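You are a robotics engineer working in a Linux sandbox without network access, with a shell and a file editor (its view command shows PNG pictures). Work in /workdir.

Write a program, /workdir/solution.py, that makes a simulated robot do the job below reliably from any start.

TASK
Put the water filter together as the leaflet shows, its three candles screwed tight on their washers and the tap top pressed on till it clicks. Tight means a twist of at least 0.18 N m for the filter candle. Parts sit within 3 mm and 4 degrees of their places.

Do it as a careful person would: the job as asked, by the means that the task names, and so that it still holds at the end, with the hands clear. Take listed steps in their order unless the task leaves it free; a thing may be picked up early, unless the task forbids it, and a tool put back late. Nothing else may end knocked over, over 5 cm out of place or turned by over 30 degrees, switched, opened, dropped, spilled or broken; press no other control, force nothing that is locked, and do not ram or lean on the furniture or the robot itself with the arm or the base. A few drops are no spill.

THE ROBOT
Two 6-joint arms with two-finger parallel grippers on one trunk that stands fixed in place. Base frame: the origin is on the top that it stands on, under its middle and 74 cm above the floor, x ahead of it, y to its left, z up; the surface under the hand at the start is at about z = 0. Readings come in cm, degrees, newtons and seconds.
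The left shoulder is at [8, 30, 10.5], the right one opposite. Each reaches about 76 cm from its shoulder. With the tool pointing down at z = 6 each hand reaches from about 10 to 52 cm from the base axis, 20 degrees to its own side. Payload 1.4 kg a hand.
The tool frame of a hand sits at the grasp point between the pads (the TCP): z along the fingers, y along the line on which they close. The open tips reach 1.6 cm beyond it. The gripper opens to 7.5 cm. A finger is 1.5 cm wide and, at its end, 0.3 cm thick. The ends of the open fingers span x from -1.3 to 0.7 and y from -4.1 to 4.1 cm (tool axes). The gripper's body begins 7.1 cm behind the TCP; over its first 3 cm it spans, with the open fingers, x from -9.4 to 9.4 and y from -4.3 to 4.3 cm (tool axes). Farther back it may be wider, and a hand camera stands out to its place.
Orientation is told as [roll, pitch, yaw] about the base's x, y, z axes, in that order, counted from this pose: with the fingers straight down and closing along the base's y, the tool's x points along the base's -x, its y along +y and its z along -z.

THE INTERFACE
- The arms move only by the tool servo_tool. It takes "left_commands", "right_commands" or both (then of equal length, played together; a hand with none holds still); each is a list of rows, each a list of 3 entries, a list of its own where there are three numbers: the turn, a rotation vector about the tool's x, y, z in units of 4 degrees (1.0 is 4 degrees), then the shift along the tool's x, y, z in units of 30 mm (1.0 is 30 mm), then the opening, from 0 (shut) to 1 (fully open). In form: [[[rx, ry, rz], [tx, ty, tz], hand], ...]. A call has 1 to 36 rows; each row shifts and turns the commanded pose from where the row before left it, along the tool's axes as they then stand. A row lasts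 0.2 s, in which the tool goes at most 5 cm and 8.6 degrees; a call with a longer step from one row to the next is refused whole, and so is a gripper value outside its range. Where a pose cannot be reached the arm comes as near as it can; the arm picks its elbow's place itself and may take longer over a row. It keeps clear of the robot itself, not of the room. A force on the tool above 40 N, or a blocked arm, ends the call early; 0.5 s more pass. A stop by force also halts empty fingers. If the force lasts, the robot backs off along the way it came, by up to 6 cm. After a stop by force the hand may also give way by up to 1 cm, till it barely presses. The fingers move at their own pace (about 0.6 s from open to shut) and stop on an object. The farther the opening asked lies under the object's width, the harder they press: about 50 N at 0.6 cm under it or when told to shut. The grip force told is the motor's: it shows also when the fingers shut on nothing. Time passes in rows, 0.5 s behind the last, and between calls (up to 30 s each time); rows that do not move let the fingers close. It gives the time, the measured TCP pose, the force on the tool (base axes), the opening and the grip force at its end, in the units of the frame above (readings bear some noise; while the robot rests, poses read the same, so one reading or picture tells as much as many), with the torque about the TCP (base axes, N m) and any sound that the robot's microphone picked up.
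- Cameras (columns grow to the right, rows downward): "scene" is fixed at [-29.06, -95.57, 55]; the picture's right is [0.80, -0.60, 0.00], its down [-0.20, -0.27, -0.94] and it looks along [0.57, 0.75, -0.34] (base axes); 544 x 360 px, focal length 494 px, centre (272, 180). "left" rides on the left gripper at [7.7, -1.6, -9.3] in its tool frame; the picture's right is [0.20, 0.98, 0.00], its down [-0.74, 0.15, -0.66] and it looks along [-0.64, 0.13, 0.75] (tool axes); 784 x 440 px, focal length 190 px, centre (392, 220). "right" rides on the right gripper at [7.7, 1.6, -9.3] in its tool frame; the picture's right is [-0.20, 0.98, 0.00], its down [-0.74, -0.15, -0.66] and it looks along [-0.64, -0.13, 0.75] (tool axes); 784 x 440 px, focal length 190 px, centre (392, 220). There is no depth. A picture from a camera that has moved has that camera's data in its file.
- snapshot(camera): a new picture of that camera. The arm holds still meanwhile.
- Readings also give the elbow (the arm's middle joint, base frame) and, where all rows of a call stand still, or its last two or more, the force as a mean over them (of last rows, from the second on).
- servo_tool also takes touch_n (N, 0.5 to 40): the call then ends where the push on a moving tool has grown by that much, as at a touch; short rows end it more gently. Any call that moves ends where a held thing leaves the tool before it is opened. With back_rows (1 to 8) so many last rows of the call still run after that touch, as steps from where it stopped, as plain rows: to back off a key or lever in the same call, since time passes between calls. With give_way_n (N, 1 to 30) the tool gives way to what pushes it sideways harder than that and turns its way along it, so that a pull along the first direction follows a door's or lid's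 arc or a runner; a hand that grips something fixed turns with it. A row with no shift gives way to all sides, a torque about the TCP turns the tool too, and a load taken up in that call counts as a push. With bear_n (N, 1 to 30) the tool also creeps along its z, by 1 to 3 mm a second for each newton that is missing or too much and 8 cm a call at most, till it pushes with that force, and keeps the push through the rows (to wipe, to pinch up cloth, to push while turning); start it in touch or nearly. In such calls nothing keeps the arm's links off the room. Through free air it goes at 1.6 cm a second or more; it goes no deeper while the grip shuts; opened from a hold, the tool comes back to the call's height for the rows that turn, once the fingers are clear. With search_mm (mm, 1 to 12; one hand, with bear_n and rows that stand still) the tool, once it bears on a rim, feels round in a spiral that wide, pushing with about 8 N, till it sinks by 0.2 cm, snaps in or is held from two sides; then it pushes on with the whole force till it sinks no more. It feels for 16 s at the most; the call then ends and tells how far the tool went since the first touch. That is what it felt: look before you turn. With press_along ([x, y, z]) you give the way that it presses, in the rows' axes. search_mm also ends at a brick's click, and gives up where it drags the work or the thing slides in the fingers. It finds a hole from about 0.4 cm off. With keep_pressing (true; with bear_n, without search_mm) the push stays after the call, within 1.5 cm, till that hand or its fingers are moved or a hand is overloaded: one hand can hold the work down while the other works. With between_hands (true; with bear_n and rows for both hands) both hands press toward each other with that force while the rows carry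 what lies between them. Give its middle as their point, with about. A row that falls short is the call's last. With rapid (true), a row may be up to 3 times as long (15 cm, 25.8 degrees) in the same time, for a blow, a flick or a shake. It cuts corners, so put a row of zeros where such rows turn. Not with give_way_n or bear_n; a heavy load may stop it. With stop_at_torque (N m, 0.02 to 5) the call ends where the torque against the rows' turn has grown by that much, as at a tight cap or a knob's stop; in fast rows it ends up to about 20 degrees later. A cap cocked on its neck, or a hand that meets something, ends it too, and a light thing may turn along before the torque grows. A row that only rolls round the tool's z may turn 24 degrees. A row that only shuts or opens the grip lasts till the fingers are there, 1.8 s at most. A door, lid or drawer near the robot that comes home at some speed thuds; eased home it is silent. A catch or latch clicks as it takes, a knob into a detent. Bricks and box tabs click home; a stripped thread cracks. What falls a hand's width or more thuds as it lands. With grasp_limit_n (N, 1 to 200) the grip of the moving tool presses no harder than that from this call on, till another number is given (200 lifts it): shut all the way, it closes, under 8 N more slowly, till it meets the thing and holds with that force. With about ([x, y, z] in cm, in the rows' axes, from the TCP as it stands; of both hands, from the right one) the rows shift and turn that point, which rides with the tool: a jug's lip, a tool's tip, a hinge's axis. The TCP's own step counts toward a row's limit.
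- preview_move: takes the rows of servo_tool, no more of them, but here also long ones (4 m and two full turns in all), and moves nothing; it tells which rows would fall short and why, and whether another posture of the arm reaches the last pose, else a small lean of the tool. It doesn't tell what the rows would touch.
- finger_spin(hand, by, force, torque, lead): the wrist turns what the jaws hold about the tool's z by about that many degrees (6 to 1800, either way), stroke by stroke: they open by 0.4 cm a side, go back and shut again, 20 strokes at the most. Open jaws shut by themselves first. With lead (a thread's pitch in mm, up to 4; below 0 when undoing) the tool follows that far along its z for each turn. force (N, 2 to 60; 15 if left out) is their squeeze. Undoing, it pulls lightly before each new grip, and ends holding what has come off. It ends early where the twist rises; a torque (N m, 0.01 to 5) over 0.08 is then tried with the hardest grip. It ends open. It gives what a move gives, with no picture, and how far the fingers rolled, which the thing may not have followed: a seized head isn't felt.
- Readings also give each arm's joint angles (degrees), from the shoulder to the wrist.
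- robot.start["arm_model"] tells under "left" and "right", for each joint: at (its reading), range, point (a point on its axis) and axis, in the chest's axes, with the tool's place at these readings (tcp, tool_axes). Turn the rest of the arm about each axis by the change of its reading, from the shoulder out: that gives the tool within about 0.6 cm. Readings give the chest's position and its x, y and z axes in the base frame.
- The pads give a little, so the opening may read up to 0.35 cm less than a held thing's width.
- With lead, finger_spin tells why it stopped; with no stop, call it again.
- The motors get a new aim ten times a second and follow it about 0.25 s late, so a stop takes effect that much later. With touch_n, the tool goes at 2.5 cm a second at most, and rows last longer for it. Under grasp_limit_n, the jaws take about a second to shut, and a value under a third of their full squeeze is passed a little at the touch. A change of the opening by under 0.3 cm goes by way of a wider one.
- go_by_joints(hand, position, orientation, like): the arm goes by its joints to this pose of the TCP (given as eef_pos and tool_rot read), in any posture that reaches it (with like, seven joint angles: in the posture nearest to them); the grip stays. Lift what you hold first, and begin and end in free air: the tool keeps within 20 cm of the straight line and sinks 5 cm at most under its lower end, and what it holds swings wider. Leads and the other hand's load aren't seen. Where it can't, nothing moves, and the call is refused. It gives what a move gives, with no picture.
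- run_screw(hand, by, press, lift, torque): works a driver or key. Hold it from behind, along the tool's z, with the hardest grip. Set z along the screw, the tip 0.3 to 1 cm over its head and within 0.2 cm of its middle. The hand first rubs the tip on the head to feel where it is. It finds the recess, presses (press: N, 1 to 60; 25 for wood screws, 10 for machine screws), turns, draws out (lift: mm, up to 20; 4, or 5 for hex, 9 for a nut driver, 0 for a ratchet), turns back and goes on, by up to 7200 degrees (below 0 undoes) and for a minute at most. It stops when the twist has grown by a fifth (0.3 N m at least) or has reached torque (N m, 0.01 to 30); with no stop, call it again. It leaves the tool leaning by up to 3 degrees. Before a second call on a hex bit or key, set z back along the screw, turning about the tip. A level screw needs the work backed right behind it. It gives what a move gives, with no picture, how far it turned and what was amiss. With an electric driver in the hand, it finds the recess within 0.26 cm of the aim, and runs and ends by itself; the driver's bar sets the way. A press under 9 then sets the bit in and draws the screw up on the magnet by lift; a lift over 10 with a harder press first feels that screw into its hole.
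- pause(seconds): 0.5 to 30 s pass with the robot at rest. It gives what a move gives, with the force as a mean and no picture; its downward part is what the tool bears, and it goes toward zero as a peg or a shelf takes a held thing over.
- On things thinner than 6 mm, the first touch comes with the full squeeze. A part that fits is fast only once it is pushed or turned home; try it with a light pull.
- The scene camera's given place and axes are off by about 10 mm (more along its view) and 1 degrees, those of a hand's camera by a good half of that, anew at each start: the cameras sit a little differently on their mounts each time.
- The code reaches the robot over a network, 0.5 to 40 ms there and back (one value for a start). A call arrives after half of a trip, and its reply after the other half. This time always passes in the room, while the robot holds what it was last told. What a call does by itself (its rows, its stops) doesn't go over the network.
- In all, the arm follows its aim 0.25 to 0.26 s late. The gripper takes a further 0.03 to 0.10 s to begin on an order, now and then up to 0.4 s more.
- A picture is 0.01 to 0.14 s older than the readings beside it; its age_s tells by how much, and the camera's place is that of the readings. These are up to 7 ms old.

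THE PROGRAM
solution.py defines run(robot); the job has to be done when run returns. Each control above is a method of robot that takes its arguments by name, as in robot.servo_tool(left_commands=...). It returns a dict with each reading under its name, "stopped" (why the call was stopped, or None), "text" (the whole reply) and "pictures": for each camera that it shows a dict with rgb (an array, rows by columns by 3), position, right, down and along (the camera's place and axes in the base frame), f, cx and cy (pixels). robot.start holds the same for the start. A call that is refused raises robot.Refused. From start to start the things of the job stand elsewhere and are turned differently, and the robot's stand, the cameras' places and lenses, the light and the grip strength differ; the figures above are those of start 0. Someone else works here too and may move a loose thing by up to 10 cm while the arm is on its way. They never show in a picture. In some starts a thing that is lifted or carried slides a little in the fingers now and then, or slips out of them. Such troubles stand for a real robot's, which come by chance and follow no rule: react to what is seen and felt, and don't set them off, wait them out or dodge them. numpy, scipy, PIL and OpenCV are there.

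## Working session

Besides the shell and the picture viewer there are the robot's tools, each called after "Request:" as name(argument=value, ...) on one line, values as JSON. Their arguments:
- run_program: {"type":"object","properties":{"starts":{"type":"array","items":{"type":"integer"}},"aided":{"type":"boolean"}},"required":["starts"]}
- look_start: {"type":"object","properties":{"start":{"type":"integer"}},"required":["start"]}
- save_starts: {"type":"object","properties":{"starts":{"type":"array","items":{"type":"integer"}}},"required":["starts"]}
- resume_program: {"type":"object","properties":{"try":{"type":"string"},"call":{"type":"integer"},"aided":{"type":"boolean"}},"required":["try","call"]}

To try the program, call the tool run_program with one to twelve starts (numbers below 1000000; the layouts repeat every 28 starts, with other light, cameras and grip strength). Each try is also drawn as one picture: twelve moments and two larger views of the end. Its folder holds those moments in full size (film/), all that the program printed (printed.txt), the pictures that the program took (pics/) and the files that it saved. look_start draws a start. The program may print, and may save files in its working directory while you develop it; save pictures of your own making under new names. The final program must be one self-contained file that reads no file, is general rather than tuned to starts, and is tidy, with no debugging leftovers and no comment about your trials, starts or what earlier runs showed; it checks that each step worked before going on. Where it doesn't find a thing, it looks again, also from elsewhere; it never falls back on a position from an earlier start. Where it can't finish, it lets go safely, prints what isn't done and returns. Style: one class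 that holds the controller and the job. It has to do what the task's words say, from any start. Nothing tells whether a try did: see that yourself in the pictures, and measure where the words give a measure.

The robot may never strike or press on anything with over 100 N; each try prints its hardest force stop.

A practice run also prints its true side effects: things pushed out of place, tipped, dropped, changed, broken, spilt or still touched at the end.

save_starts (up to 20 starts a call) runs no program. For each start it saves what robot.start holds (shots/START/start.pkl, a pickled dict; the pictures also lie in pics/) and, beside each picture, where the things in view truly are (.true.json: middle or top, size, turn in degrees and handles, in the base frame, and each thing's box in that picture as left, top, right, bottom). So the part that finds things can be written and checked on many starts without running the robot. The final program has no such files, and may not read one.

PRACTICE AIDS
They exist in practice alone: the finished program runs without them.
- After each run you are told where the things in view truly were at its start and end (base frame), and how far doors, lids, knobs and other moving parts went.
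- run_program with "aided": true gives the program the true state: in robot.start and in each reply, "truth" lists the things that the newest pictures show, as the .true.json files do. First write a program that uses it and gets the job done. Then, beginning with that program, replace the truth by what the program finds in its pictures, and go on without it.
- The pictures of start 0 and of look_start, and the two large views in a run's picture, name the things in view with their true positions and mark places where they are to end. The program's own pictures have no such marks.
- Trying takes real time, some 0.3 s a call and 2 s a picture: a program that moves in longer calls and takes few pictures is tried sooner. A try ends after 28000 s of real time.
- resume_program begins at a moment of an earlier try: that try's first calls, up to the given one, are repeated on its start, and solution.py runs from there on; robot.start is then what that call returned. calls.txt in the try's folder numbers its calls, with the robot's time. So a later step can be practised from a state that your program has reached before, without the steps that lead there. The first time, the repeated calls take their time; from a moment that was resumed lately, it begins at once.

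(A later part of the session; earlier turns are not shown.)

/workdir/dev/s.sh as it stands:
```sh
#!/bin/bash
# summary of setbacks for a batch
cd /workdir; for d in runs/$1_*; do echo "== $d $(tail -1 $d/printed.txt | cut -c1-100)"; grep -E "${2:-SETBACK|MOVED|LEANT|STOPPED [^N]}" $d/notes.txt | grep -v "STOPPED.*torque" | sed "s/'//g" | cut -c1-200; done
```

Request:
run_program(starts=[627,623,636,637,638,639,640,641,642,643,644,645], aided=true)

```text
start 627: the program ran to its end; ended at 903 s after 593 calls; force stops 0; side effects: none; picture: runs/041_start627/film.png
truly, at the start (base frame, cm): water filter base middle [39.7, 0.0, 8.8], turned -90.0 degrees; tap seal middle [54.3, -5.6, 1.3], turned -13.0 degrees; candle deck middle [24.1, 29.1, 2.1], turned 168.0 degrees; sealing washer middle [20.2, -15.1, 0.4], turned 93.0 degrees; sealing washer middle [42.4, -15.6, 0.4], turned -150.0 degrees; sealing washer middle [15.5, -25.6, 0.4], turned 11.0 degrees; upper tank middle [53.6, 24.3, 5.6], turned -179.0 degrees; filter lid middle [32.4, -29.0, 1.4], turned -96.0 degrees; strainer cup middle [51.3, -17.7, 1.4], turned -88.0 degrees; filler cap middle [49.4, -30.2, 1.5], turned -122.0 degrees; tap top middle [18.9, -6.7, 1.6], turned -58.0 degrees; filter candle middle [39.4, 18.7, 4.2], turned 165.0 degrees; filter candle middle [21.7, 1.3, 4.2], turned 166.0 degrees; filter candle middle [27.7, -15.8, 4.2], turned -4.0 degrees; idli mould middle [46.5, -47.3, 2.1], turned -110.0 degrees; idli mould middle [30.0, -48.3, 2.1], turned -55.0 degrees
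truly, at the end (base frame, cm): water filter base middle [39.6, 0.1, 8.8], turned -90.0 degrees; candle deck middle [41.0, 0.9, 17.4], turned 29.0 degrees; upper tank middle [41.5, 0.0, 22.0], turned 148.0 degrees; filter lid middle [41.6, 0.0, 28.3], turned -73.0 degrees; strainer cup middle [41.6, 0.0, 29.3], turned -61.0 degrees; filler cap middle [41.6, 0.0, 31.5], turned -82.0 degrees; tap top middle [29.2, 0.1, 8.7], turned -57.0 degrees; filter candle middle [37.2, 0.2, 21.4], turned -174.0 degrees; filter candle middle [43.6, 3.7, 21.4], turned 10.0 degrees; idli mould middle [30.0, -48.3, 2.1], turned -55.0 degrees; idli mould middle [27.9, -64.0, 2.1], turned -90.0 degrees; idli mould middle [46.5, -47.3, 2.1], turned -110.0 degrees
The water filter is put together.

start 623: the program ran to its end; ended at 354 s after 145 calls; force stops 0; side effects: none; picture: runs/041_start623/film.png
truly, at the start (base frame, cm): water filter base middle [39.7, 5.0, 8.8], turned -90.0 degrees; tap seal middle [54.2, -5.7, 1.3], turned -69.0 degrees; candle deck middle [32.3, 35.9, 2.1], turned -96.0 degrees; sealing washer middle [34.6, 19.6, 0.4], turned 80.0 degrees; sealing washer middle [29.5, -12.0, 0.4], turned 99.0 degrees; sealing washer middle [14.4, -13.5, 0.4], turned 125.0 degrees; upper tank middle [53.0, 24.7, 5.6], turned -5.0 degrees; filter lid middle [30.5, -25.5, 1.4], turned -90.0 degrees; strainer cup middle [40.9, -9.8, 1.4], turned -88.0 degrees; filler cap middle [47.5, -25.4, 1.5], turned -62.0 degrees; tap top middle [54.8, 11.4, 1.6], turned -179.0 degrees; filter candle middle [18.2, 6.2, 4.2], turned 41.0 degrees; filter candle middle [25.1, 20.9, 4.2], turned -149.0 degrees; filter candle middle [9.9, 1.1, 4.2], turned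 124.0 degrees; idli mould middle [46.5, -42.3, 2.1], turned -110.0 degrees; idli mould middle [30.0, -43.3, 2.1], turned -55.0 degrees
truly, at the end (base frame, cm): water filter base middle [39.7, 5.0, 8.8], turned -90.0 degrees; tap seal middle [29.3, 5.0, 8.1], turned -84.0 degrees; candle deck middle [32.3, 35.9, 2.1], turned -96.0 degrees; sealing washer middle [34.6, 19.6, 0.4], turned 80.0 degrees; sealing washer middle [29.5, -12.0, 0.4], turned 99.0 degrees; sealing washer middle [14.4, -13.5, 0.4], turned 125.0 degrees; upper tank middle [53.0, 24.7, 5.6], turned -5.0 degrees; filter lid middle [30.5, -25.5, 1.4], turned -90.0 degrees; strainer cup middle [40.9, -9.8, 1.4], turned -88.0 degrees; filler cap middle [47.5, -25.4, 1.5], turned -62.0 degrees; tap top middle [54.8, 11.4, 1.6], turned -179.0 degrees; filter candle middle [18.2, 6.2, 4.2], turned 41.0 degrees; filter candle middle [25.1, 20.9, 4.2], turned -149.0 degrees; filter candle middle [9.9, 1.1, 4.2], turned 124.0 degrees; idli mould middle [30.0, -43.3, 2.1], turned -55.0 degrees; idli mould middle [27.9, -59.0, 2.1], turned -90.0 degrees
Not fitted: tap top, deck, washer, washer, washer, candle, candle, candle, tank, lid, strainer, cap (the tap top is not where it was).

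start 636: the program ran to its end; ended at 922 s after 580 calls; force stops 0; side effects: none; picture: runs/041_start636/film.png
truly, at the start (base frame, cm): water filter base middle [39.7, 5.0, 8.8], turned -90.0 degrees; tap seal middle [50.0, 23.2, 1.3], turned 111.0 degrees; candle deck middle [28.5, 35.3, 2.1], turned -1.0 degrees; sealing washer middle [14.4, 10.0, 0.4], turned -13.0 degrees; sealing washer middle [22.7, -0.2, 0.4], turned -74.0 degrees; sealing washer middle [23.7, -11.3, 0.4], turned -36.0 degrees; upper tank middle [56.5, 36.1, 5.6], turned -169.0 degrees; filter lid middle [23.9, -24.4, 1.4], turned -88.0 degrees; strainer cup middle [49.6, -11.9, 1.4], turned -104.0 degrees; filler cap middle [47.8, -24.5, 1.5], turned -21.0 degrees; tap top middle [45.3, 18.7, 1.6], turned -15.0 degrees; filter candle middle [15.6, -3.2, 4.2], turned 101.0 degrees; filter candle middle [13.6, 21.6, 4.2], turned -71.0 degrees; filter candle middle [33.7, 19.3, 4.2], turned -176.0 degrees; idli mould middle [46.5, -42.3, 2.1], turned -110.0 degrees; idli mould middle [30.0, -43.3, 2.1], turned -55.0 degrees
truly, at the end (base frame, cm): water filter base middle [39.2, 6.1, 8.8], turned -100.0 degrees; candle deck middle [41.9, 5.6, 17.4], turned -101.0 degrees; upper tank middle [41.1, 5.8, 22.0], turned 147.0 degrees; filter lid middle [41.1, 5.8, 28.3], turned -45.0 degrees; strainer cup middle [41.1, 5.7, 29.3], turned -84.0 degrees; filler cap middle [41.1, 5.7, 31.5], turned 39.0 degrees; tap top middle [29.0, 7.9, 8.7], turned 11.0 degrees; filter candle middle [43.8, 8.9, 21.4], turned 120.0 degrees; idli mould middle [30.0, -43.3, 2.1], turned -55.0 degrees; idli mould middle [27.9, -59.0, 2.1], turned -90.0 degrees; idli mould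 middle [46.5, -42.3, 2.1], turned -110.0 degrees; steamer hood middle [51.0, -60.0, 8.8], turned -90.0 degrees
The water filter is put together.

start 637: the program ran to its end; ended at 879 s after 566 calls; force stops 0; side effects: none; picture: runs/041_start637/film.png
truly, at the start (base frame, cm): water filter base middle [32.3, 10.4, 8.8], turned -91.0 degrees; candle deck middle [28.8, 37.9, 2.1], turned -85.0 degrees; sealing washer middle [12.7, -10.0, 0.4], turned -10.0 degrees; sealing washer middle [9.5, 6.3, 0.4], turned 44.0 degrees; sealing washer middle [10.7, -3.2, 0.4], turned -160.0 degrees; upper tank middle [51.1, 36.5, 5.6], turned -15.0 degrees; filter lid middle [25.5, -20.5, 1.4], turned -90.0 degrees; strainer cup middle [40.8, -5.5, 1.4], turned -87.0 degrees; filler cap middle [43.9, -20.1, 1.5], turned -14.0 degrees; tap top middle [16.6, -2.3, 1.6], turned 159.0 degrees; filter candle middle [14.1, 40.9, 4.2], turned 9.0 degrees; filter candle middle [14.2, 17.3, 4.2], turned 151.0 degrees; filter candle middle [1.1, 11.8, 4.2], turned -151.0 degrees; idli mould middle [41.5, -37.3, 2.1], turned -110.0 degrees; idli mould middle [25.0, -38.3, 2.1], turned -55.0 degrees; steamer hood middle [46.0, -55.0, 8.8], turned -90.0 degrees
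truly, at the end (base frame, cm): water filter base middle [31.9, 11.3, 8.8], turned -100.0 degrees; candle deck middle [33.1, 10.3, 17.4], turned 140.0 degrees; sealing washer middle [36.4, 14.3, 16.8], turned 57.0 degrees; upper tank middle [33.8, 11.0, 22.0], turned -54.0 degrees; filter lid middle [33.8, 11.0, 28.3], turned -60.0 degrees; strainer cup middle [33.7, 11.0, 29.3], turned -68.0 degrees; filler cap middle [33.8, 11.1, 31.5], turned 30.0 degrees; tap top middle [21.6, 13.0, 8.7], turned -172.0 degrees; filter candle middle [29.5, 11.7, 21.4], turned -137.0 degrees; filter candle middle [35.1, 7.1, 21.4], turned 92.0 degrees; filter candle middle [36.4, 14.2, 21.4], turned -141.0 degrees; idli mould middle [25.0, -38.3, 2.1], turned -55.0 degrees; idli mould middle [22.9, -54.0, 2.1], turned -90.0 degrees; steamer hood middle [46.0, -55.0, 8.8], turned -90.0 degrees; idli mould middle [41.5, -37.3, 2.1], turned -110.0 degrees; post knob middle [18.0, -67.0, 1.1], turned -90.0 degrees
The water filter is put together.

start 638: the program ran to its end; ended at 246 s after 106 calls; force stops 0; side effects: none; picture: runs/041_start638/film.png
truly, at the start (base frame, cm): water filter base middle [36.0, 12.5, 8.8], turned -91.0 degrees; tap seal middle [26.3, -1.8, 1.3], turned 72.0 degrees; candle deck middle [27.6, 39.6, 2.1], turned -179.0 degrees; sealing washer middle [19.3, -7.1, 0.4], turned 44.0 degrees; sealing washer middle [6.8, 5.6, 0.4], turned -175.0 degrees; sealing washer middle [17.1, 2.5, 0.4], turned -27.0 degrees; upper tank middle [49.0, 35.1, 5.6], turned 104.0 degrees; filter lid middle [25.5, -20.5, 1.4], turned -90.0 degrees; strainer cup middle [42.1, -7.5, 1.4], turned -38.0 degrees; filler cap middle [41.4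, -19.7, 1.5], turned -102.0 degrees; tap top middle [9.8, -13.0, 1.6], turned 39.0 degrees; filter candle middle [15.0, 24.5, 4.2], turned -66.0 degrees; filter candle middle [57.2, 18.8, 4.2], turned 139.0 degrees; filter candle middle [15.8, 10.5, 4.2], turned -16.0 degrees; idli mould middle [41.5, -37.3, 2.1], turned -110.0 degrees; idli mould middle [25.0, -38.3, 2.1], turned -55.0 degrees
truly, at the end (base frame, cm): water filter base middle [36.0, 12.5, 8.8], turned -91.0 degrees; candle deck middle [27.6, 39.6, 2.1], turned -179.0 degrees; sealing washer middle [19.3, -7.1, 0.4], turned 44.0 degrees; sealing washer middle [6.8, 5.6, 0.4], turned -175.0 degrees; sealing washer middle [17.1, 2.5, 0.4], turned -27.0 degrees; upper tank middle [49.0, 35.1, 5.6], turned 104.0 degrees; filter lid middle [25.5, -20.5, 1.4], turned -90.0 degrees; strainer cup middle [42.1, -7.5, 1.4], turned -38.0 degrees; filler cap middle [41.4, -19.7, 1.5], turned -102.0 degrees; tap top middle [25.6, 12.8, 8.7], turned -176.0 degrees; filter candle middle [15.0, 24.5, 4.2], turned -66.0 degrees; filter candle middle [57.2, 18.8, 4.2], turned 139.0 degrees; filter candle middle [15.8, 10.5, 4.2], turned -16.0 degrees; idli mould middle [25.0, -38.3, 2.1], turned -55.0 degrees; idli mould middle [22.9, -54.0, 2.1], turned -90.0 degrees; steamer hood middle [46.0, -55.0, 8.8], turned -90.0 degrees
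Not fitted: deck, washer, washer, washer, candle, candle, candle, tank, lid, strainer, cap (no hand can take the deck to its place).

start 639: the program ran to its end; ended at 859 s after 590 calls; force stops 0; side effects: none; picture: runs/041_start639/film.png
truly, at the start (base frame, cm): water filter base middle [39.7, 15.0, 8.8], turned -90.0 degrees; tap seal middle [54.6, 5.5, 1.3], turned 156.0 degrees; candle deck middle [32.9, 44.5, 2.1], turned -90.0 degrees; sealing washer middle [17.2, 3.9, 0.4], turned 138.0 degrees; sealing washer middle [19.9, 19.2, 0.4], turned 51.0 degrees; sealing washer middle [30.0, -2.2, 0.4], turned -5.0 degrees; upper tank middle [53.6, 37.5, 5.6], turned -97.0 degrees; filter lid middle [31.8, -15.4, 1.4], turned -90.0 degrees; strainer cup middle [50.2, -3.2, 1.4], turned -90.0 degrees; filler cap middle [50.5, -14.4, 1.5], turned -93.0 degrees; tap top middle [11.7, -13.0, 1.6], turned 151.0 degrees; filter candle middle [32.2, 30.3, 4.2], turned 161.0 degrees; filter candle middle [60.6, 23.3, 4.2], turned -109.0 degrees; idli mould middle [46.5, -32.3, 2.1], turned -110.0 degrees; idli mould middle [30.0, -33.3, 2.1], turned -55.0 degrees; steamer hood middle [51.0, -50.0, 8.8], turned -90.0 degrees
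truly, at the end (base frame, cm): water filter base middle [39.2, 16.1, 8.8], turned -99.0 degrees; candle deck middle [41.8, 15.7, 17.4], turned -99.0 degrees; upper tank middle [41.1, 15.9, 22.0], turned -123.0 degrees; filter lid middle [41.1, 15.9, 28.3], turned -59.0 degrees; strainer cup middle [41.0, 15.9, 29.3], turned -118.0 degrees; filler cap middle [41.0, 15.8, 31.5], turned -76.0 degrees; filter candle middle [36.8, 16.6, 21.4], turned -48.0 degrees; filter candle middle [42.4, 11.9, 21.4], turned 112.0 degrees; filter candle middle [43.6, 19.1, 21.4], turned -127.0 degrees; idli mould middle [27.9, -49.0, 2.1], turned -90.0 degrees; idli mould middle [30.0, -33.3, 2.1], turned -55.0 degrees; post knob middle [23.0, -62.0, 1.1], turned -90.0 degrees; steamer hood middle [51.0, -50.0, 8.8], turned -90.0 degrees; steamer dish middle [37.5, -66.0, 7.9], turned -90.0 degrees; idli mould middle [46.5, -32.3, 2.1], turned -110.0 degrees; peg block middle [23.2, -71.0, 0.8], turned -90.0 degrees
The water filter is put together.

start 640: the program ran to its end; ended at 894 s after 568 calls; force stops 0; side effects: none; picture: runs/041_start640/film.png
truly, at the start (base frame, cm): water filter base middle [35.5, 4.2, 8.8], turned -96.0 degrees; candle deck middle [31.9, 35.2, 2.1], turned 94.0 degrees; sealing washer middle [17.1, -2.6, 0.4], turned 98.0 degrees; sealing washer middle [33.4, 20.8, 0.4], turned 166.0 degrees; sealing washer middle [23.4, -10.9, 0.4], turned 124.0 degrees; upper tank middle [54.5, 30.3, 5.6], turned 27.0 degrees; filter lid middle [30.5, -25.5, 1.4], turned -90.0 degrees; strainer cup middle [45.3, -13.1, 1.4], turned -103.0 degrees; filler cap middle [44.2, -24.4, 1.5], turned -1.0 degrees; tap top middle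 [56.2, 12.1, 1.6], turned 81.0 degrees; filter candle middle [18.2, -18.8, 4.2], turned 4.0 degrees; filter candle middle [14.9, 16.5, 4.2], turned 123.0 degrees; filter candle middle [13.7, 8.4, 4.2], turned 76.0 degrees; idli mould middle [46.5, -42.3, 2.1], turned -110.0 degrees; idli mould middle [30.0, -43.3, 2.1], turned -55.0 degrees; water filter leaflet middle [67.1, -14.5, 13.3], turned -89.0 degrees
truly, at the end (base frame, cm): water filter base middle [35.3, 5.1, 8.8], turned -105.0 degrees; candle deck middle [36.8, 5.5, 17.4], turned 15.0 degrees; upper tank middle [37.1, 4.6, 22.0], turned -14.0 degrees; filter lid middle [37.1, 4.7, 28.3], turned -63.0 degrees; filler cap middle [37.2, 4.6, 31.5], turned 37.0 degrees; tap top middle [25.2, 7.7, 8.7], turned 73.0 degrees; filter candle middle [38.1, 0.6, 21.4], turned 23.0 degrees; filter candle middle [40.0, 7.6, 21.4], turned 133.0 degrees; idli mould middle [30.0, -43.3, 2.1], turned -55.0 degrees; idli mould middle [27.9, -59.0, 2.1], turned -90.0 degrees; steamer hood middle [51.0, -60.0, 8.8], turned -90.0 degrees; idli mould middle [46.5, -42.3, 2.1], turned -110.0 degrees
The water filter is put together.

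start 641: the program ran to its end; ended at 910 s after 588 calls; force stops 0; side effects: none; picture: runs/041_start641/film.png
truly, at the start (base frame, cm): water filter base middle [41.6, 5.8, 8.8], turned -94.0 degrees; tap seal middle [59.2, 10.4, 1.3], turned -77.0 degrees; candle deck middle [24.0, 37.2, 2.1], turned -168.0 degrees; sealing washer middle [6.2, -11.3, 0.4], turned -155.0 degrees; sealing washer middle [24.8, -2.6, 0.4], turned 51.0 degrees; sealing washer middle [17.0, -12.5, 0.4], turned -64.0 degrees; upper tank middle [59.8, 31.1, 5.6], turned -128.0 degrees; filter lid middle [30.5, -25.5, 1.4], turned -90.0 degrees; strainer cup middle [35.9, -11.3, 1.4], turned -92.0 degrees; filler cap middle [49.1, -23.9, 1.5], turned -91.0 degrees; tap top middle [22.7, -10.2, 1.6], turned -96.0 degrees; filter candle middle [15.9, 21.1, 4.2], turned -129.0 degrees; filter candle middle [33.5, 20.6, 4.2], turned 107.0 degrees; filter candle middle [22.7, 6.4, 4.2], turned -83.0 degrees; idli mould middle [46.5, -42.3, 2.1], turned -110.0 degrees; idli mould middle [30.0, -43.3, 2.1], turned -55.0 degrees
truly, at the end (base frame, cm): water filter base middle [41.4, 6.0, 8.8], turned -96.0 degrees; candle deck middle [42.8, 6.6, 17.4], turned 23.0 degrees; upper tank middle [43.2, 5.7, 22.0], turned -156.0 degrees; filter lid middle [43.3, 5.7, 28.3], turned -62.0 degrees; strainer cup middle [43.3, 5.7, 29.3], turned -73.0 degrees; filler cap middle [43.3, 5.8, 31.5], turned -21.0 degrees; tap top middle [31.0, 7.1, 8.7], turned -61.0 degrees; filter candle middle [39.0, 6.3, 21.4], turned -179.0 degrees; filter candle middle [45.7, 9.2, 21.4], turned -77.0 degrees; idli mould middle [30.0, -43.3, 2.1], turned -55.0 degrees; idli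 mould middle [27.9, -59.0, 2.1], turned -90.0 degrees; idli mould middle [46.5, -42.3, 2.1], turned -110.0 degrees; steamer hood middle [51.0, -60.0, 8.8], turned -90.0 degrees
The water filter is put together.

start 642: the program ran to its end; ended at 884 s after 571 calls; force stops 0; side effects: none; picture: runs/041_start642/film.png
truly, at the start (base frame, cm): water filter base middle [40.4, 14.7, 8.8], turned -88.0 degrees; tap seal middle [25.2, 29.8, 1.3], turned -170.0 degrees; candle deck middle [31.3, 45.4, 2.1], turned -92.0 degrees; sealing washer middle [17.5, 10.0, 0.4], turned -56.0 degrees; sealing washer middle [18.3, 19.3, 0.4], turned -92.0 degrees; upper tank middle [55.2, 42.8, 5.6], turned 146.0 degrees; filter lid middle [31.8, -14.9, 1.4], turned -93.0 degrees; strainer cup middle [46.8, -1.6, 1.4], turned 83.0 degrees; filler cap middle [48.4, -13.5, 1.5], turned -81.0 degrees; tap top middle [13.0, -7.0, 1.6], turned -9.0 degrees; filter candle middle [16.6, 27.5, 4.2], turned 33.0 degrees; filter candle middle [37.1, 29.6, 4.2], turned -107.0 degrees; filter candle middle [6.9, 6.7, 4.2], turned -175.0 degrees; idli mould middle [46.5, -32.3, 2.1], turned -110.0 degrees; idli mould middle [30.0, -33.3, 2.1], turned -55.0 degrees; steamer hood middle [51.0, -50.0, 8.8], turned -90.0 degrees
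truly, at the end (base frame, cm): water filter base middle [40.1, 15.6, 8.8], turned -96.0 degrees; candle deck middle [42.8, 15.3, 17.4], turned -97.0 degrees; sealing washer middle [43.6, 11.5, 16.8], turned -119.0 degrees; sealing washer middle [37.7, 15.9, 16.8], turned -137.0 degrees; upper tank middle [42.0, 15.4, 22.0], turned 101.0 degrees; filter lid middle [42.0, 15.4, 28.3], turned -63.0 degrees; strainer cup middle [42.0, 15.4, 29.3], turned 64.0 degrees; filler cap middle [42.0, 15.3, 31.5], turned -61.0 degrees; tap top middle [29.8, 16.7, 8.7], turned 86.0 degrees; filter candle middle [37.7, 15.9, 21.4], turned -57.0 degrees; filter candle middle [43.6, 11.5, 21.4], turned -147.0 degrees; filter candle middle [44.4, 18.7, 21.4], turned -79.0 degrees; idli mould middle [30.0, -33.3, 2.1], turned -55.0 degrees; steamer hood middle [51.0, -50.0, 8.8], turned -90.0 degrees; steamer dish middle [37.5, -66.0, 7.9], turned -90.0 degrees
The water filter is put together.

start 643: the program ran to its end; ended at 919 s after 595 calls; force stops 0; side effects: none; picture: runs/041_start643/film.png
truly, at the start (base frame, cm): water filter base middle [39.7, 5.0, 8.8], turned -90.0 degrees; tap seal middle [54.8, -27.9, 1.3], turned 21.0 degrees; candle deck middle [31.3, 33.9, 2.1], turned -83.0 degrees; sealing washer middle [13.4, 18.8, 0.4], turned 50.0 degrees; sealing washer middle [21.3, 15.8, 0.4], turned 134.0 degrees; sealing washer middle [30.5, -8.4, 0.4], turned -122.0 degrees; upper tank middle [56.3, 29.7, 5.6], turned 150.0 degrees; filter lid middle [30.5, -25.5, 1.4], turned -90.0 degrees; strainer cup middle [42.5, -10.6, 1.4], turned -109.0 degrees; filler cap middle [45.9, -23.4, 1.5], turned 72.0 degrees; tap top middle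 [20.5, -3.7, 1.6], turned -168.0 degrees; filter candle middle [23.0, 4.4, 4.2], turned 78.0 degrees; filter candle middle [18.7, -10.9, 4.2], turned 176.0 degrees; filter candle middle [35.2, 19.2, 4.2], turned 117.0 degrees; idli mould middle [46.5, -42.3, 2.1], turned -110.0 degrees; idli mould middle [30.0, -43.3, 2.1], turned -55.0 degrees
truly, at the end (base frame, cm): water filter base middle [39.3, 5.9, 8.8], turned -99.0 degrees; candle deck middle [42.0, 5.4, 17.4], turned -99.0 degrees; upper tank middle [41.2, 5.5, 22.0], turned 112.0 degrees; filter lid middle [41.2, 5.6, 28.3], turned -61.0 degrees; strainer cup middle [41.3, 5.6, 29.3], turned -121.0 degrees; filler cap middle [41.3, 5.6, 31.5], turned 108.0 degrees; tap top middle [29.1, 7.5, 8.7], turned -88.0 degrees; filter candle middle [42.6, 1.7, 21.4], turned 79.0 degrees; filter candle middle [43.8, 8.8, 21.4], turned -165.0 degrees; filter candle middle [37.0, 6.3, 21.4], turned 113.0 degrees; idli mould middle [30.0, -43.3, 2.1], turned -55.0 degrees; idli mould middle [27.9, -59.0, 2.1], turned -90.0 degrees; idli mould middle [46.5, -42.3, 2.1], turned -110.0 degrees; steamer hood middle [51.0, -60.0, 8.8], turned -90.0 degrees; post knob middle [23.0, -72.0, 1.1], turned -90.0 degrees
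The water filter is put together.

start 644: the program ran to its end; ended at 982 s after 593 calls; force stops 0; side effects: none; picture: runs/041_start644/film.png
truly, at the start (base frame, cm): water filter base middle [39.7, 5.0, 8.8], turned -90.0 degrees; tap seal middle [14.9, 20.3, 1.3], turned -97.0 degrees; candle deck middle [33.4, 37.1, 2.1], turned 26.0 degrees; sealing washer middle [31.2, -11.0, 0.4], turned 179.0 degrees; sealing washer middle [11.5, 5.6, 0.4], turned 3.0 degrees; sealing washer middle [15.1, -2.4, 0.4], turned -176.0 degrees; upper tank middle [58.7, 30.9, 5.6], turned -97.0 degrees; filter lid middle [30.5, -25.5, 1.4], turned -90.0 degrees; strainer cup middle [47.4, -11.7, 1.4], turned 20.0 degrees; filler cap middle [46.6, -24.1, 1.5], turned -148.0 degrees; tap top middle [20.7, -4.2, 1.6], turned 163.0 degrees; filter candle middle [26.1, 19.4, 4.2], turned -81.0 degrees; filter candle middle [21.0, 8.3, 4.2], turned -37.0 degrees; filter candle middle [12.6, -11.6, 4.2], turned 104.0 degrees; idli mould middle [46.5, -42.3, 2.1], turned -110.0 degrees; idli mould middle [30.0, -43.3, 2.1], turned -55.0 degrees
truly, at the end (base frame, cm): water filter base middle [39.7, 5.0, 8.8], turned -90.0 degrees; candle deck middle [41.1, 5.8, 17.4], turned 30.0 degrees; upper tank middle [41.6, 5.0, 22.0], turned -133.0 degrees; filter lid middle [41.6, 5.0, 28.3], turned -52.0 degrees; strainer cup middle [41.7, 4.9, 29.3], turned -11.0 degrees; filler cap middle [41.7, 4.9, 31.5], turned -113.0 degrees; tap top middle [29.3, 5.0, 8.7], turned -152.0 degrees; filter candle middle [37.3, 5.1, 21.4], turned -119.0 degrees; filter candle middle [43.6, 8.7, 21.4], turned -51.0 degrees; filter candle middle [43.6, 1.4,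 21.4], turned 143.0 degrees; idli mould middle [30.0, -43.3, 2.1], turned -55.0 degrees; idli mould middle [27.9, -59.0, 2.1], turned -90.0 degrees; idli mould middle [46.5, -42.3, 2.1], turned -110.0 degrees; steamer hood middle [51.0, -60.0, 8.8], turned -90.0 degrees
The water filter is put together.

start 645: the program ran to its end; ended at 885 s after 570 calls; force stops 0; side effects: none; picture: runs/041_start645/film.png
truly, at the start (base frame, cm): water filter base middle [36.8, 40.2, 8.8], turned -87.0 degrees; tap seal middle [19.7, 51.1, 1.3], turned 103.0 degrees; candle deck middle [31.7, 70.6, 2.1], turned -82.0 degrees; sealing washer middle [17.6, 22.4, 0.4], turned 89.0 degrees; sealing washer middle [35.4, 55.9, 0.4], turned -24.0 degrees; sealing washer middle [18.1, 38.3, 0.4], turned -37.0 degrees; upper tank middle [59.3, 60.7, 5.6], turned -94.0 degrees; filter lid middle [21.6, 9.6, 1.4], turned -90.0 degrees; strainer cup middle [40.2, 19.4, 1.4], turned 16.0 degrees; filler cap middle [42.5, 7.9, 1.5], turned 91.0 degrees; tap top middle [17.2, 32.0, 1.6], turned 13.0 degrees; filter candle middle [8.0, 60.9, 4.2], turned -34.0 degrees; filter candle middle [24.8, 23.4, 4.2], turned 168.0 degrees; filter candle middle [5.1, 45.1, 4.2], turned 18.0 degrees; idli mould middle [22.9, -24.0, 2.1], turned -90.0 degrees; steamer dish middle [32.5, -41.0, 7.9], turned -90.0 degrees
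truly, at the end (base frame, cm): water filter base middle [36.0, 41.1, 8.8], turned -97.0 degrees; candle deck middle [38.7, 40.8, 17.4], turned -97.0 degrees; upper tank middle [37.9, 40.9, 22.0], turned -104.0 degrees; filter lid middle [38.0, 40.9, 28.3], turned -13.0 degrees; strainer cup middle [38.0, 40.9, 29.3], turned 48.0 degrees; filler cap middle [37.9, 41.0, 31.5], turned 138.0 degrees; filter candle middle [33.7, 41.4, 21.4], turned -107.0 degrees; post knob middle [18.0, -37.0, 1.1], turned -90.0 degrees; steamer dish middle [32.5, -41.0, 7.9], turned -90.0 degrees; idli middle [21.2, -58.7, 1.5], turned -90.0 degrees; idli middle [29.0, -58.7, 1.5], turned -90.0 degrees; idli mould middle [22.9, -24.0, 2.1], turned -90.0 degrees; steamer hood middle [46.0, -25.0, 8.8], turned -90.0 degrees; idli middle [36.8, -58.7, 1.5], turned -90.0 degrees; idli middle [29.0, -66.5, 1.5], turned -90.0 degrees; steel platter middle [29.0, -66.5, 0.6], turned -90.0 degrees
The water filter is put together.
```

```bash
cd /workdir; dev/s.sh 041; grep -vE "look|checkpoint" runs/041_start638/notes.txt | sed "s/'//g" | cut -c1-170 | tail -40
```

```text
== runs/041_start623 Not fitted: tap top, deck, washer, washer, washer, candle, candle, candle, tank, lid, strainer, cap 
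46 SETBACK the tap top is not where it was [place, fetch, study]
54 SETBACK the tap top is not where it was [place, fetch, study]
65 SETBACK the tap top is not where it was [place, fetch, study]
76 SETBACK the tap top is not where it was [place, fetch, study]
87 SETBACK the tap top is not where it was [place, fetch, study]
98 SETBACK the tap top is not where it was [place, fetch, study]
109 SETBACK the tap top is not where it was [place, fetch, study]
121 SETBACK the tap top is not where it was [place, fetch, study]
132 SETBACK the tap top is not where it was [place, fetch, study]
143 SETBACK the tap top is not where it was [place, fetch, study]
== runs/041_start627 The water filter is put together.
== runs/041_start636 The water filter is put together.
18 MOVED upper tank [56.5, 36.1, 5.6] [49.2, 35.0, 5.6] -169.0 -169.0 0 ([46.69, 24.62, 15.29], [21.38, -42.72, 35.41])
19 SETBACK no free path for the left hand [place, fetch, pick, come_near, go]
554 SETBACK the cap needs another grip [place]
== runs/041_start637 The water filter is put together.
138 SETBACK the washer is not where it was [place, fetch, pick, come_near, confirm]
378 SETBACK no free path for the left hand [screw_down, screw, come_near, go]
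== runs/041_start638 Not fitted: deck, washer, washer, washer, candle, candle, candle, tank, lid, strainer, cap (no hand 
66 SETBACK no hand can take the deck to its place [place, fetch]
70 SETBACK no hand can take the deck to its place [place, fetch]
74 SETBACK no hand can take the deck to its place [place, fetch]
78 SETBACK no hand can take the deck to its place [place, fetch]
83 SETBACK no hand can take the deck to its place [place, fetch]
87 SETBACK no hand can take the deck to its place [place, fetch]
91 SETBACK no hand can take the deck to its place [place, fetch]
95 SETBACK no hand can take the deck to its place [place, fetch]
99 SETBACK no hand can take the deck to its place [place, fetch]
103 SETBACK no hand can take the deck to its place [place, fetch]
== runs/041_start639 The water filter is put together.
== runs/041_start640 The water filter is put together.
== runs/041_start641 The water filter is put together.
== runs/041_start642 The water filter is put together.
138 SETBACK the washer is not where it was [place, fetch, pick, come_near, confirm]
== runs/041_start643 The water filter is put together.
152 SETBACK the right hand did not arrive (out of reach) [place, fetch, pick, come_near, go]
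== runs/041_start644 The water filter is put together.
524 SETBACK the lid has slipped out of the fingers [place, fetch, pick, settle, slide, play]
== runs/041_start645 The water filter is put together.
23 MOVED tap seal [19.7, 51.1, 1.3] [13.1, 54.7, 1.3] 103.0 58.0 9 ([20.89, 49.59, 5.51], [21.13, -42.8, 35.36])
24 SETBACK the seal is not where it was [place, fetch, pick, come_near, confirm]
25 MOVED tap seal [13.1, 54.7, 1.3] [10.2, 55.0, 0.7] 58.0 -92.0 90 ([20.25, 48.53, 9.07], [21.13, -42.8, 35.37])
32 hover seal est [-0.03 -0.03  1.95] [-0.3 -0.1 -0. ] sig [0.09 0.05 0.04] true [ 0.03 -0.03  2.  ] 0 0 F [-0.1, 0.2, 0.6]
33 lower seal est [0.   0.01 0.66] [-0.3 -0.1  0.1] sig [0.1  0.06 0.05] true [ 0.03 -0.03  0.7 ] 0 0 F [0.0, 1.2, 0.0] 0.48 0
34 lower seal est [ 0.02 -0.03 -0.07] [-0.2 -0.  -0.2] sig [0.1  0.07 0.05] true [ 0.03 -0.03  0.  ] 0 0 F [-0.2, -0.6, 2.7] -0.35 0
38 seated seal est [-0.01  0.01 -0.1 ] [-0.2 -0.4  0. ] sig [0.2  0.11 0.11] true [ 0.03 -0.03  0.  ] 0 0 F [-0.3, 0.9, -0.2]
38 STEP tap top t 78.5 cpu 14
38 plan tap top [  9.  -12.8  -0. ] left 1.55  tilt 40 yaw -110 
47 shut 2.97 52.1 [-0.2, 1.4, -0.5] tip 0.96 [([9.8, -13.0, 1.6], 0)]
48 MISS 0.74 [0.2, 0.3, -0.6]
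54 MISHAP tap top left n33 sh0.77 col0.95 sur0 ok -> n28 sh0.92 col0.95 sur0 ok [-0.05 -0.2  -0.02] [-2.4  1.1  0. ]
54 hover tap top est [-0.07 -0.07  2.9 ] [-2.1  1.5  0.1] sig [0.05 0.17 0.06] true [0.06 0.02 2.9 ] 1 0 F [-0.9, 1.0, -1.0]
55 lower tap top est [-0.05  0.05  1.5 ] [-0.1  0.3 -0.1] sig [0.07 0.17 0.06] true [0.  0.1 1.5] 3 0 F [0.2, -1.4, 0.2] 1.38 0
56 lower tap top est [-0.08 -0.13  0.88] [-0.4  0.4 -0. ] sig [0.07 0.17 0.07] true [ 0.04 -0.12  0.9 ] 2 0 F [0.1, -0.3, 0.8] 0.52 0
57 lower tap top est [-0.07 -0.18  0.56] [-0.1  0.2  0.1] sig [0.08 0.18 0.07] true [-0.04 -0.18  0.6 ] 3 0 F [-0.5, 0.6, -0.2] 0.52 0.3
58 servo_tool HEARD snap STOPPED None
58 lower tap top est [-0.07 -0.21 -0.06] [-0.1  0.3  0.1] sig [0.08 0.18 0.07] true [-0.04 -0.18  0.  ] 3 0 F [1.1, 0.8, -1.6] -0.35 0
62 seated tap top est [-0.03 -0.05 -0.05] [-0.5  0.2  0. ] sig [0.06 0.16 0.08] true [ 0.04 -0.12  0.  ] 0 0 F [-0.1, 0.5, 0.0]
62 STEP deck t 119.7 cpu 16
62 plan deck [25.9 41.2  0. ] left -0.8  tilt 20 yaw -120 
66 MOUNT right (np.float64(0.9), np.float64(0.54)) [0 0 0]
66 SETBACK no hand can take the deck to its place [place, fetch]
68 MOUNT right (np.float64(0.89), np.float64(0.54)) [0 0 0]
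68 plan deck [25.9 41.1  0. ] left -0.8  tilt 20 yaw -120 
70 MOUNT right (np.float64(0.89), np.float64(0.56)) [0 0 0]
70 SETBACK no hand can take the deck to its place [place, fetch]
72 plan deck [25.9 41.1  0. ] left -0.8  tilt 20 yaw -120 
74 SETBACK no hand can take the deck to its place [place, fetch]
76 plan deck [25.9 41.1  0. ] left -0.8  tilt 20 yaw -120 
78 SETBACK no hand can take the deck to its place [place, fetch]
80 plan deck [25.9 41.1  0. ] left -0.8  tilt 20 yaw -120 
83 SETBACK no hand can take the deck to its place [place, fetch]
85 plan deck [25.9 41.1  0. ] left -0.8  tilt 20 yaw -120 
87 SETBACK no hand can take the deck to its place [place, fetch]
89 plan deck [25.9 41.1  0. ] left -0.8  tilt 20 yaw -120 
91 SETBACK no hand can take the deck to its place [place, fetch]
93 plan deck [25.9 41.1  0. ] left -0.8  tilt 20 yaw -120 
95 SETBACK no hand can take the deck to its place [place, fetch]
97 plan deck [25.9 41.1  0. ] left -0.8  tilt 20 yaw -120 
99 SETBACK no hand can take the deck to its place [place, fetch]
101 plan deck [25.9 41.1  0. ] left -0.8  tilt 20 yaw -120 
103 SETBACK no hand can take the deck to its place [place, fetch]
```

```bash
cd /workdir; grep -vE "checkpoint|hover|lower" runs/041_start623/notes.txt | sed "s/'//g" | cut -c1-230 | head -90
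```

```text
0 MOUNT left (np.float64(0.86), np.float64(0.64)) [ 1 -1  0]
0 look left 
0 MOUNT right (np.float64(0.8), np.float64(0.83)) [1 0 0]
0 look right 
2 look left strainer n18 sh0.94 col0.19 sur0 BAD
4 look right tap top n15 sh0.57 col0.16 sur0 BAD; tank n40 sh0.45 col1.00 sur1 BAD
6 look left tap top n16 sh0.72 col0.41 sur0 BAD
8 look right 
10 look left washer n24 sh0.55 col0.23 sur0 BAD
12 look right 
14 MOUNT left (np.float64(0.89), np.float64(0.53)) [0 0 0]
14 look left 
16 look right 
16 STEP seal t 35.7 cpu 7
16 plan seal [53.9 -5.4 -0. ] right 1.75  tilt 36 yaw 30 
19 look right deck n19 sh0.48 col1.00 sur3 m10:0.50 BAD; tap top n21 sh0.65 col0.25 sur0 BAD; tank n121 sh0.38 col0.84 sur1 BAD
21 look right tank n76 sh0.40 col0.31 sur1 BAD; seal n21 sh1.00 col0.97 sur6 ok
23 look right tank n67 sh0.29 col0.35 sur3 BAD; strainer n24 sh1.00 col1.00 sur2 ok; seal n22 sh1.00 col0.90 sur4 ok
25 shut 1.19 53.4 [1.0, 0.4, 0.3] tip 1.49 [([54.1, -5.6, 1.3], 2)]
26 MISS 1.02 [-0.5, 0.0, -0.8]
27 look right tank n74 sh0.50 col0.55 sur1 BAD; seal n15 sh1.00 col0.86 sur2 ok
29 look right tap top n11 sh0.00 col0.00 sur0 BAD; seal n14 sh1.00 col0.87 sur0 ok
31 look right seal n13 sh1.00 col0.80 sur1 ok
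33 look right seal n13 sh1.00 col0.82 sur1 ok
40 look right seal n12 sh0.92 col0.69 sur1 ok
40 seated seal est [-0.06  0.05 -0.14] [ 0.1 -0.4  0. ] sig [0.2  0.13 0.12] true [0.04 0.01 0.  ] 0 0 F [-0.4, -0.5, 0.1]
40 STEP tap top t 68.8 cpu 10
44 look left tap top n25 sh0.53 col0.11 sur0 BAD; tank n108 sh0.84 col1.00 sur3 ok; lid n14 sh0.81 col0.00 sur3 BAD; cap n8 sh1.00 col0.00 sur0 BAD
46 look left tap top n25 sh0.75 col0.18 sur0 BAD; lid n50 sh0.57 col0.24 sur2 BAD; cap n29 sh0.76 col0.57 sur3 BAD; washer n14 sh0.35 col0.96 sur1 BAD
46 SETBACK the tap top is not where it was [place, fetch, study]
48 look left tap top n24 sh0.77 col0.24 sur0 BAD; lid n49 sh0.70 col0.23 sur4 BAD; cap n24 sh0.93 col0.59 sur3 BAD; washer n12 sh0.50 col0.41 sur1 BAD
50 look left 
52 look left tap top n27 sh0.49 col0.14 sur1 BAD; tank n100 sh0.87 col0.99 sur7 ok; lid n19 sh0.67 col0.00 sur1 BAD; cap n8 sh0.75 col0.00 sur2 BAD
54 look left tap top n27 sh0.74 col0.50 sur0 BAD; lid n54 sh0.62 col0.42 sur5 BAD; washer n12 sh0.50 col1.00 sur1 BAD
54 SETBACK the tap top is not where it was [place, fetch, study]
56 look left tap top n24 sh0.83 col0.58 sur0 BAD
59 look right tank n55 sh0.24 col0.71 sur4 BAD; candle n40 sh0.40 col0.74 sur0 BAD
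63 look left tap top n28 sh0.51 col0.16 sur1 BAD; tank n109 sh0.81 col0.99 sur1 ok; lid n16 sh0.87 col0.00 sur2 BAD; cap n8 sh0.88 col0.00 sur2 BAD
65 look left tap top n17 sh0.87 col0.09 sur0 BAD; lid n48 sh0.55 col0.24 sur3 BAD; washer n15 sh0.42 col1.00 sur0 BAD
65 SETBACK the tap top is not where it was [place, fetch, study]
67 look left tap top n24 sh0.45 col0.10 sur0 BAD; lid n50 sh0.77 col0.25 sur2 BAD; cap n30 sh0.75 col0.52 sur2 BAD
70 look right deck n110 sh0.57 col1.00 sur1 m38:0.55 BAD; tank n74 sh0.38 col0.69 sur1 BAD; candle n40 sh0.37 col0.75 sur0 BAD
74 look left tap top n28 sh0.44 col0.08 sur1 BAD; tank n110 sh0.86 col1.00 sur3 ok; lid n18 sh0.71 col0.00 sur1 BAD; cap n8 sh1.00 col0.00 sur1 BAD
76 look left tap top n26 sh0.51 col0.15 sur0 BAD; lid n46 sh0.74 col0.23 sur1 BAD; cap n24 sh0.98 col0.46 sur1 BAD
76 SETBACK the tap top is not where it was [place, fetch, study]
78 look left tap top n24 sh0.50 col0.14 sur0 BAD; lid n33 sh0.88 col0.43 sur1 BAD; cap n24 sh0.87 col0.52 sur2 BAD
81 look right deck n110 sh0.56 col1.00 sur4 m38:0.53 BAD; tank n58 sh0.33 col0.73 sur5 BAD; candle n40 sh0.37 col0.76 sur0 BAD
85 look left tap top n28 sh0.44 col0.06 sur1 BAD; tank n111 sh0.84 col1.00 sur2 ok; lid n16 sh0.71 col0.03 sur2 BAD; cap n8 sh0.88 col0.00 sur1 BAD
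87 look left tap top n25 sh0.44 col0.07 sur0 BAD; lid n44 sh0.78 col0.26 sur2 BAD; cap n24 sh0.98 col0.57 sur2 BAD
87 SETBACK the tap top is not where it was [place, fetch, study]
89 look left tap top n27 sh0.44 col0.14 sur0 BAD; lid n23 sh0.84 col0.17 sur1 BAD; cap n17 sh0.87 col0.06 sur0 BAD
92 look right deck n110 sh0.50 col1.00 sur4 m38:0.56 BAD; tank n47 sh0.29 col0.70 sur5 BAD; candle n40 sh0.37 col0.76 sur0 BAD
96 look left tap top n27 sh0.74 col0.43 sur1 BAD; lid n50 sh0.56 col0.36 sur5 BAD; washer n11 sh0.53 col1.00 sur1 BAD
98 look left tap top n27 sh0.50 col0.09 sur0 BAD; tank n109 sh0.82 col1.00 sur3 ok; lid n15 sh0.79 col0.00 sur2 BAD; cap n8 sh0.88 col0.00 sur2 BAD
98 SETBACK the tap top is not where it was [place, fetch, study]
100 look left tap top n28 sh0.44 col0.09 sur0 BAD; lid n15 sh0.93 col0.15 sur1 BAD; cap n9 sh0.94 col0.03 sur1 BAD
103 look right deck n110 sh0.37 col1.00 sur5 m38:0.33 BAD; tank n49 sh0.28 col0.71 sur4 BAD; candle n41 sh0.39 col0.73 sur1 BAD
107 look left tap top n27 sh0.77 col0.36 sur1 BAD; lid n50 sh0.58 col0.36 sur4 BAD; washer n12 sh0.53 col1.00 sur1 BAD
109 look left tap top n25 sh0.53 col0.19 sur0 BAD; tank n111 sh0.80 col0.99 sur2 ok; lid n19 sh0.67 col0.03 sur2 BAD; cap n8 sh0.71 col0.00 sur2 BAD
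109 SETBACK the tap top is not where it was [place, fetch, study]
111 look left tap top n28 sh0.51 col0.18 sur0 BAD; lid n25 sh0.81 col0.31 sur0 BAD; cap n20 sh0.92 col0.07 sur2 BAD
114 look right deck n110 sh0.46 col1.00 sur6 m38:0.48 BAD; tank n47 sh0.34 col0.70 sur6 BAD; candle n41 sh0.36 col0.75 sur1 BAD
119 look left tap top n27 sh0.67 col0.36 sur2 BAD; lid n52 sh0.52 col0.37 sur7 BAD; washer n12 sh0.59 col1.00 sur0 BAD
121 look left tap top n28 sh0.76 col0.41 sur0 BAD; lid n49 sh0.64 col0.34 sur9 BAD; cap n30 sh0.85 col0.54 sur3 BAD
121 SETBACK the tap top is not where it was [place, fetch, study]
123 look left tap top n16 sh0.90 col0.43 sur0 BAD; lid n46 sh0.69 col0.40 sur9 BAD
126 look right deck n111 sh0.59 col1.00 sur7 m38:0.56 BAD; tank n58 sh0.38 col0.68 sur3 BAD; candle n41 sh0.36 col0.72 sur1 BAD
130 look left tap top n27 sh0.74 col0.33 sur1 BAD; lid n54 sh0.63 col0.41 sur6 BAD; washer n10 sh0.57 col1.00 sur0 BAD
132 look left tap top n19 sh0.88 col0.40 sur0 BAD; lid n49 sh0.64 col0.33 sur6 BAD; cap n24 sh0.81 col0.57 sur2 BAD; seal n10 sh1.00 col0.52 sur1 BAD
132 SETBACK the tap top is not where it was [place, fetch, study]
134 look left tap top n18 sh0.88 col0.48 sur0 BAD; lid n45 sh0.70 col0.49 sur7 BAD
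137 look right tank n93 sh0.36 col0.68 sur3 BAD; candle n40 sh0.40 col0.74 sur0 BAD
141 look left tap top n27 sh0.63 col0.24 sur1 BAD; lid n50 sh0.58 col0.33 sur4 BAD; washer n12 sh0.56 col1.00 sur0 BAD
143 look left tap top n26 sh0.38 col0.02 sur0 BAD; tank n89 sh0.80 col0.93 sur5 ok; lid n10 sh0.00 col0.00 sur0 BAD; cap n18 sh0.18 col0.00 sur2 BAD; seal n10 sh0.89 col0.32 sur0 BAD
143 SETBACK the tap top is not where it was [place, fetch, study]
```

```bash
cd /workdir; python3 - <<'EOF'
import cv2,numpy as np
ims=[cv2.imread(f'runs/041_start623/o{n:04d}.jpg') for n in (44,46,50,56)]
ims=[cv2.resize(i,None,fx=.6,fy=.6,interpolation=cv2.INTER_AREA) for i in ims]
cv2.imwrite('v/a.png',np.vstack([np.hstack(ims[:2]),np.hstack(ims[2:])]))
EOF
```

```text
(no output)
```

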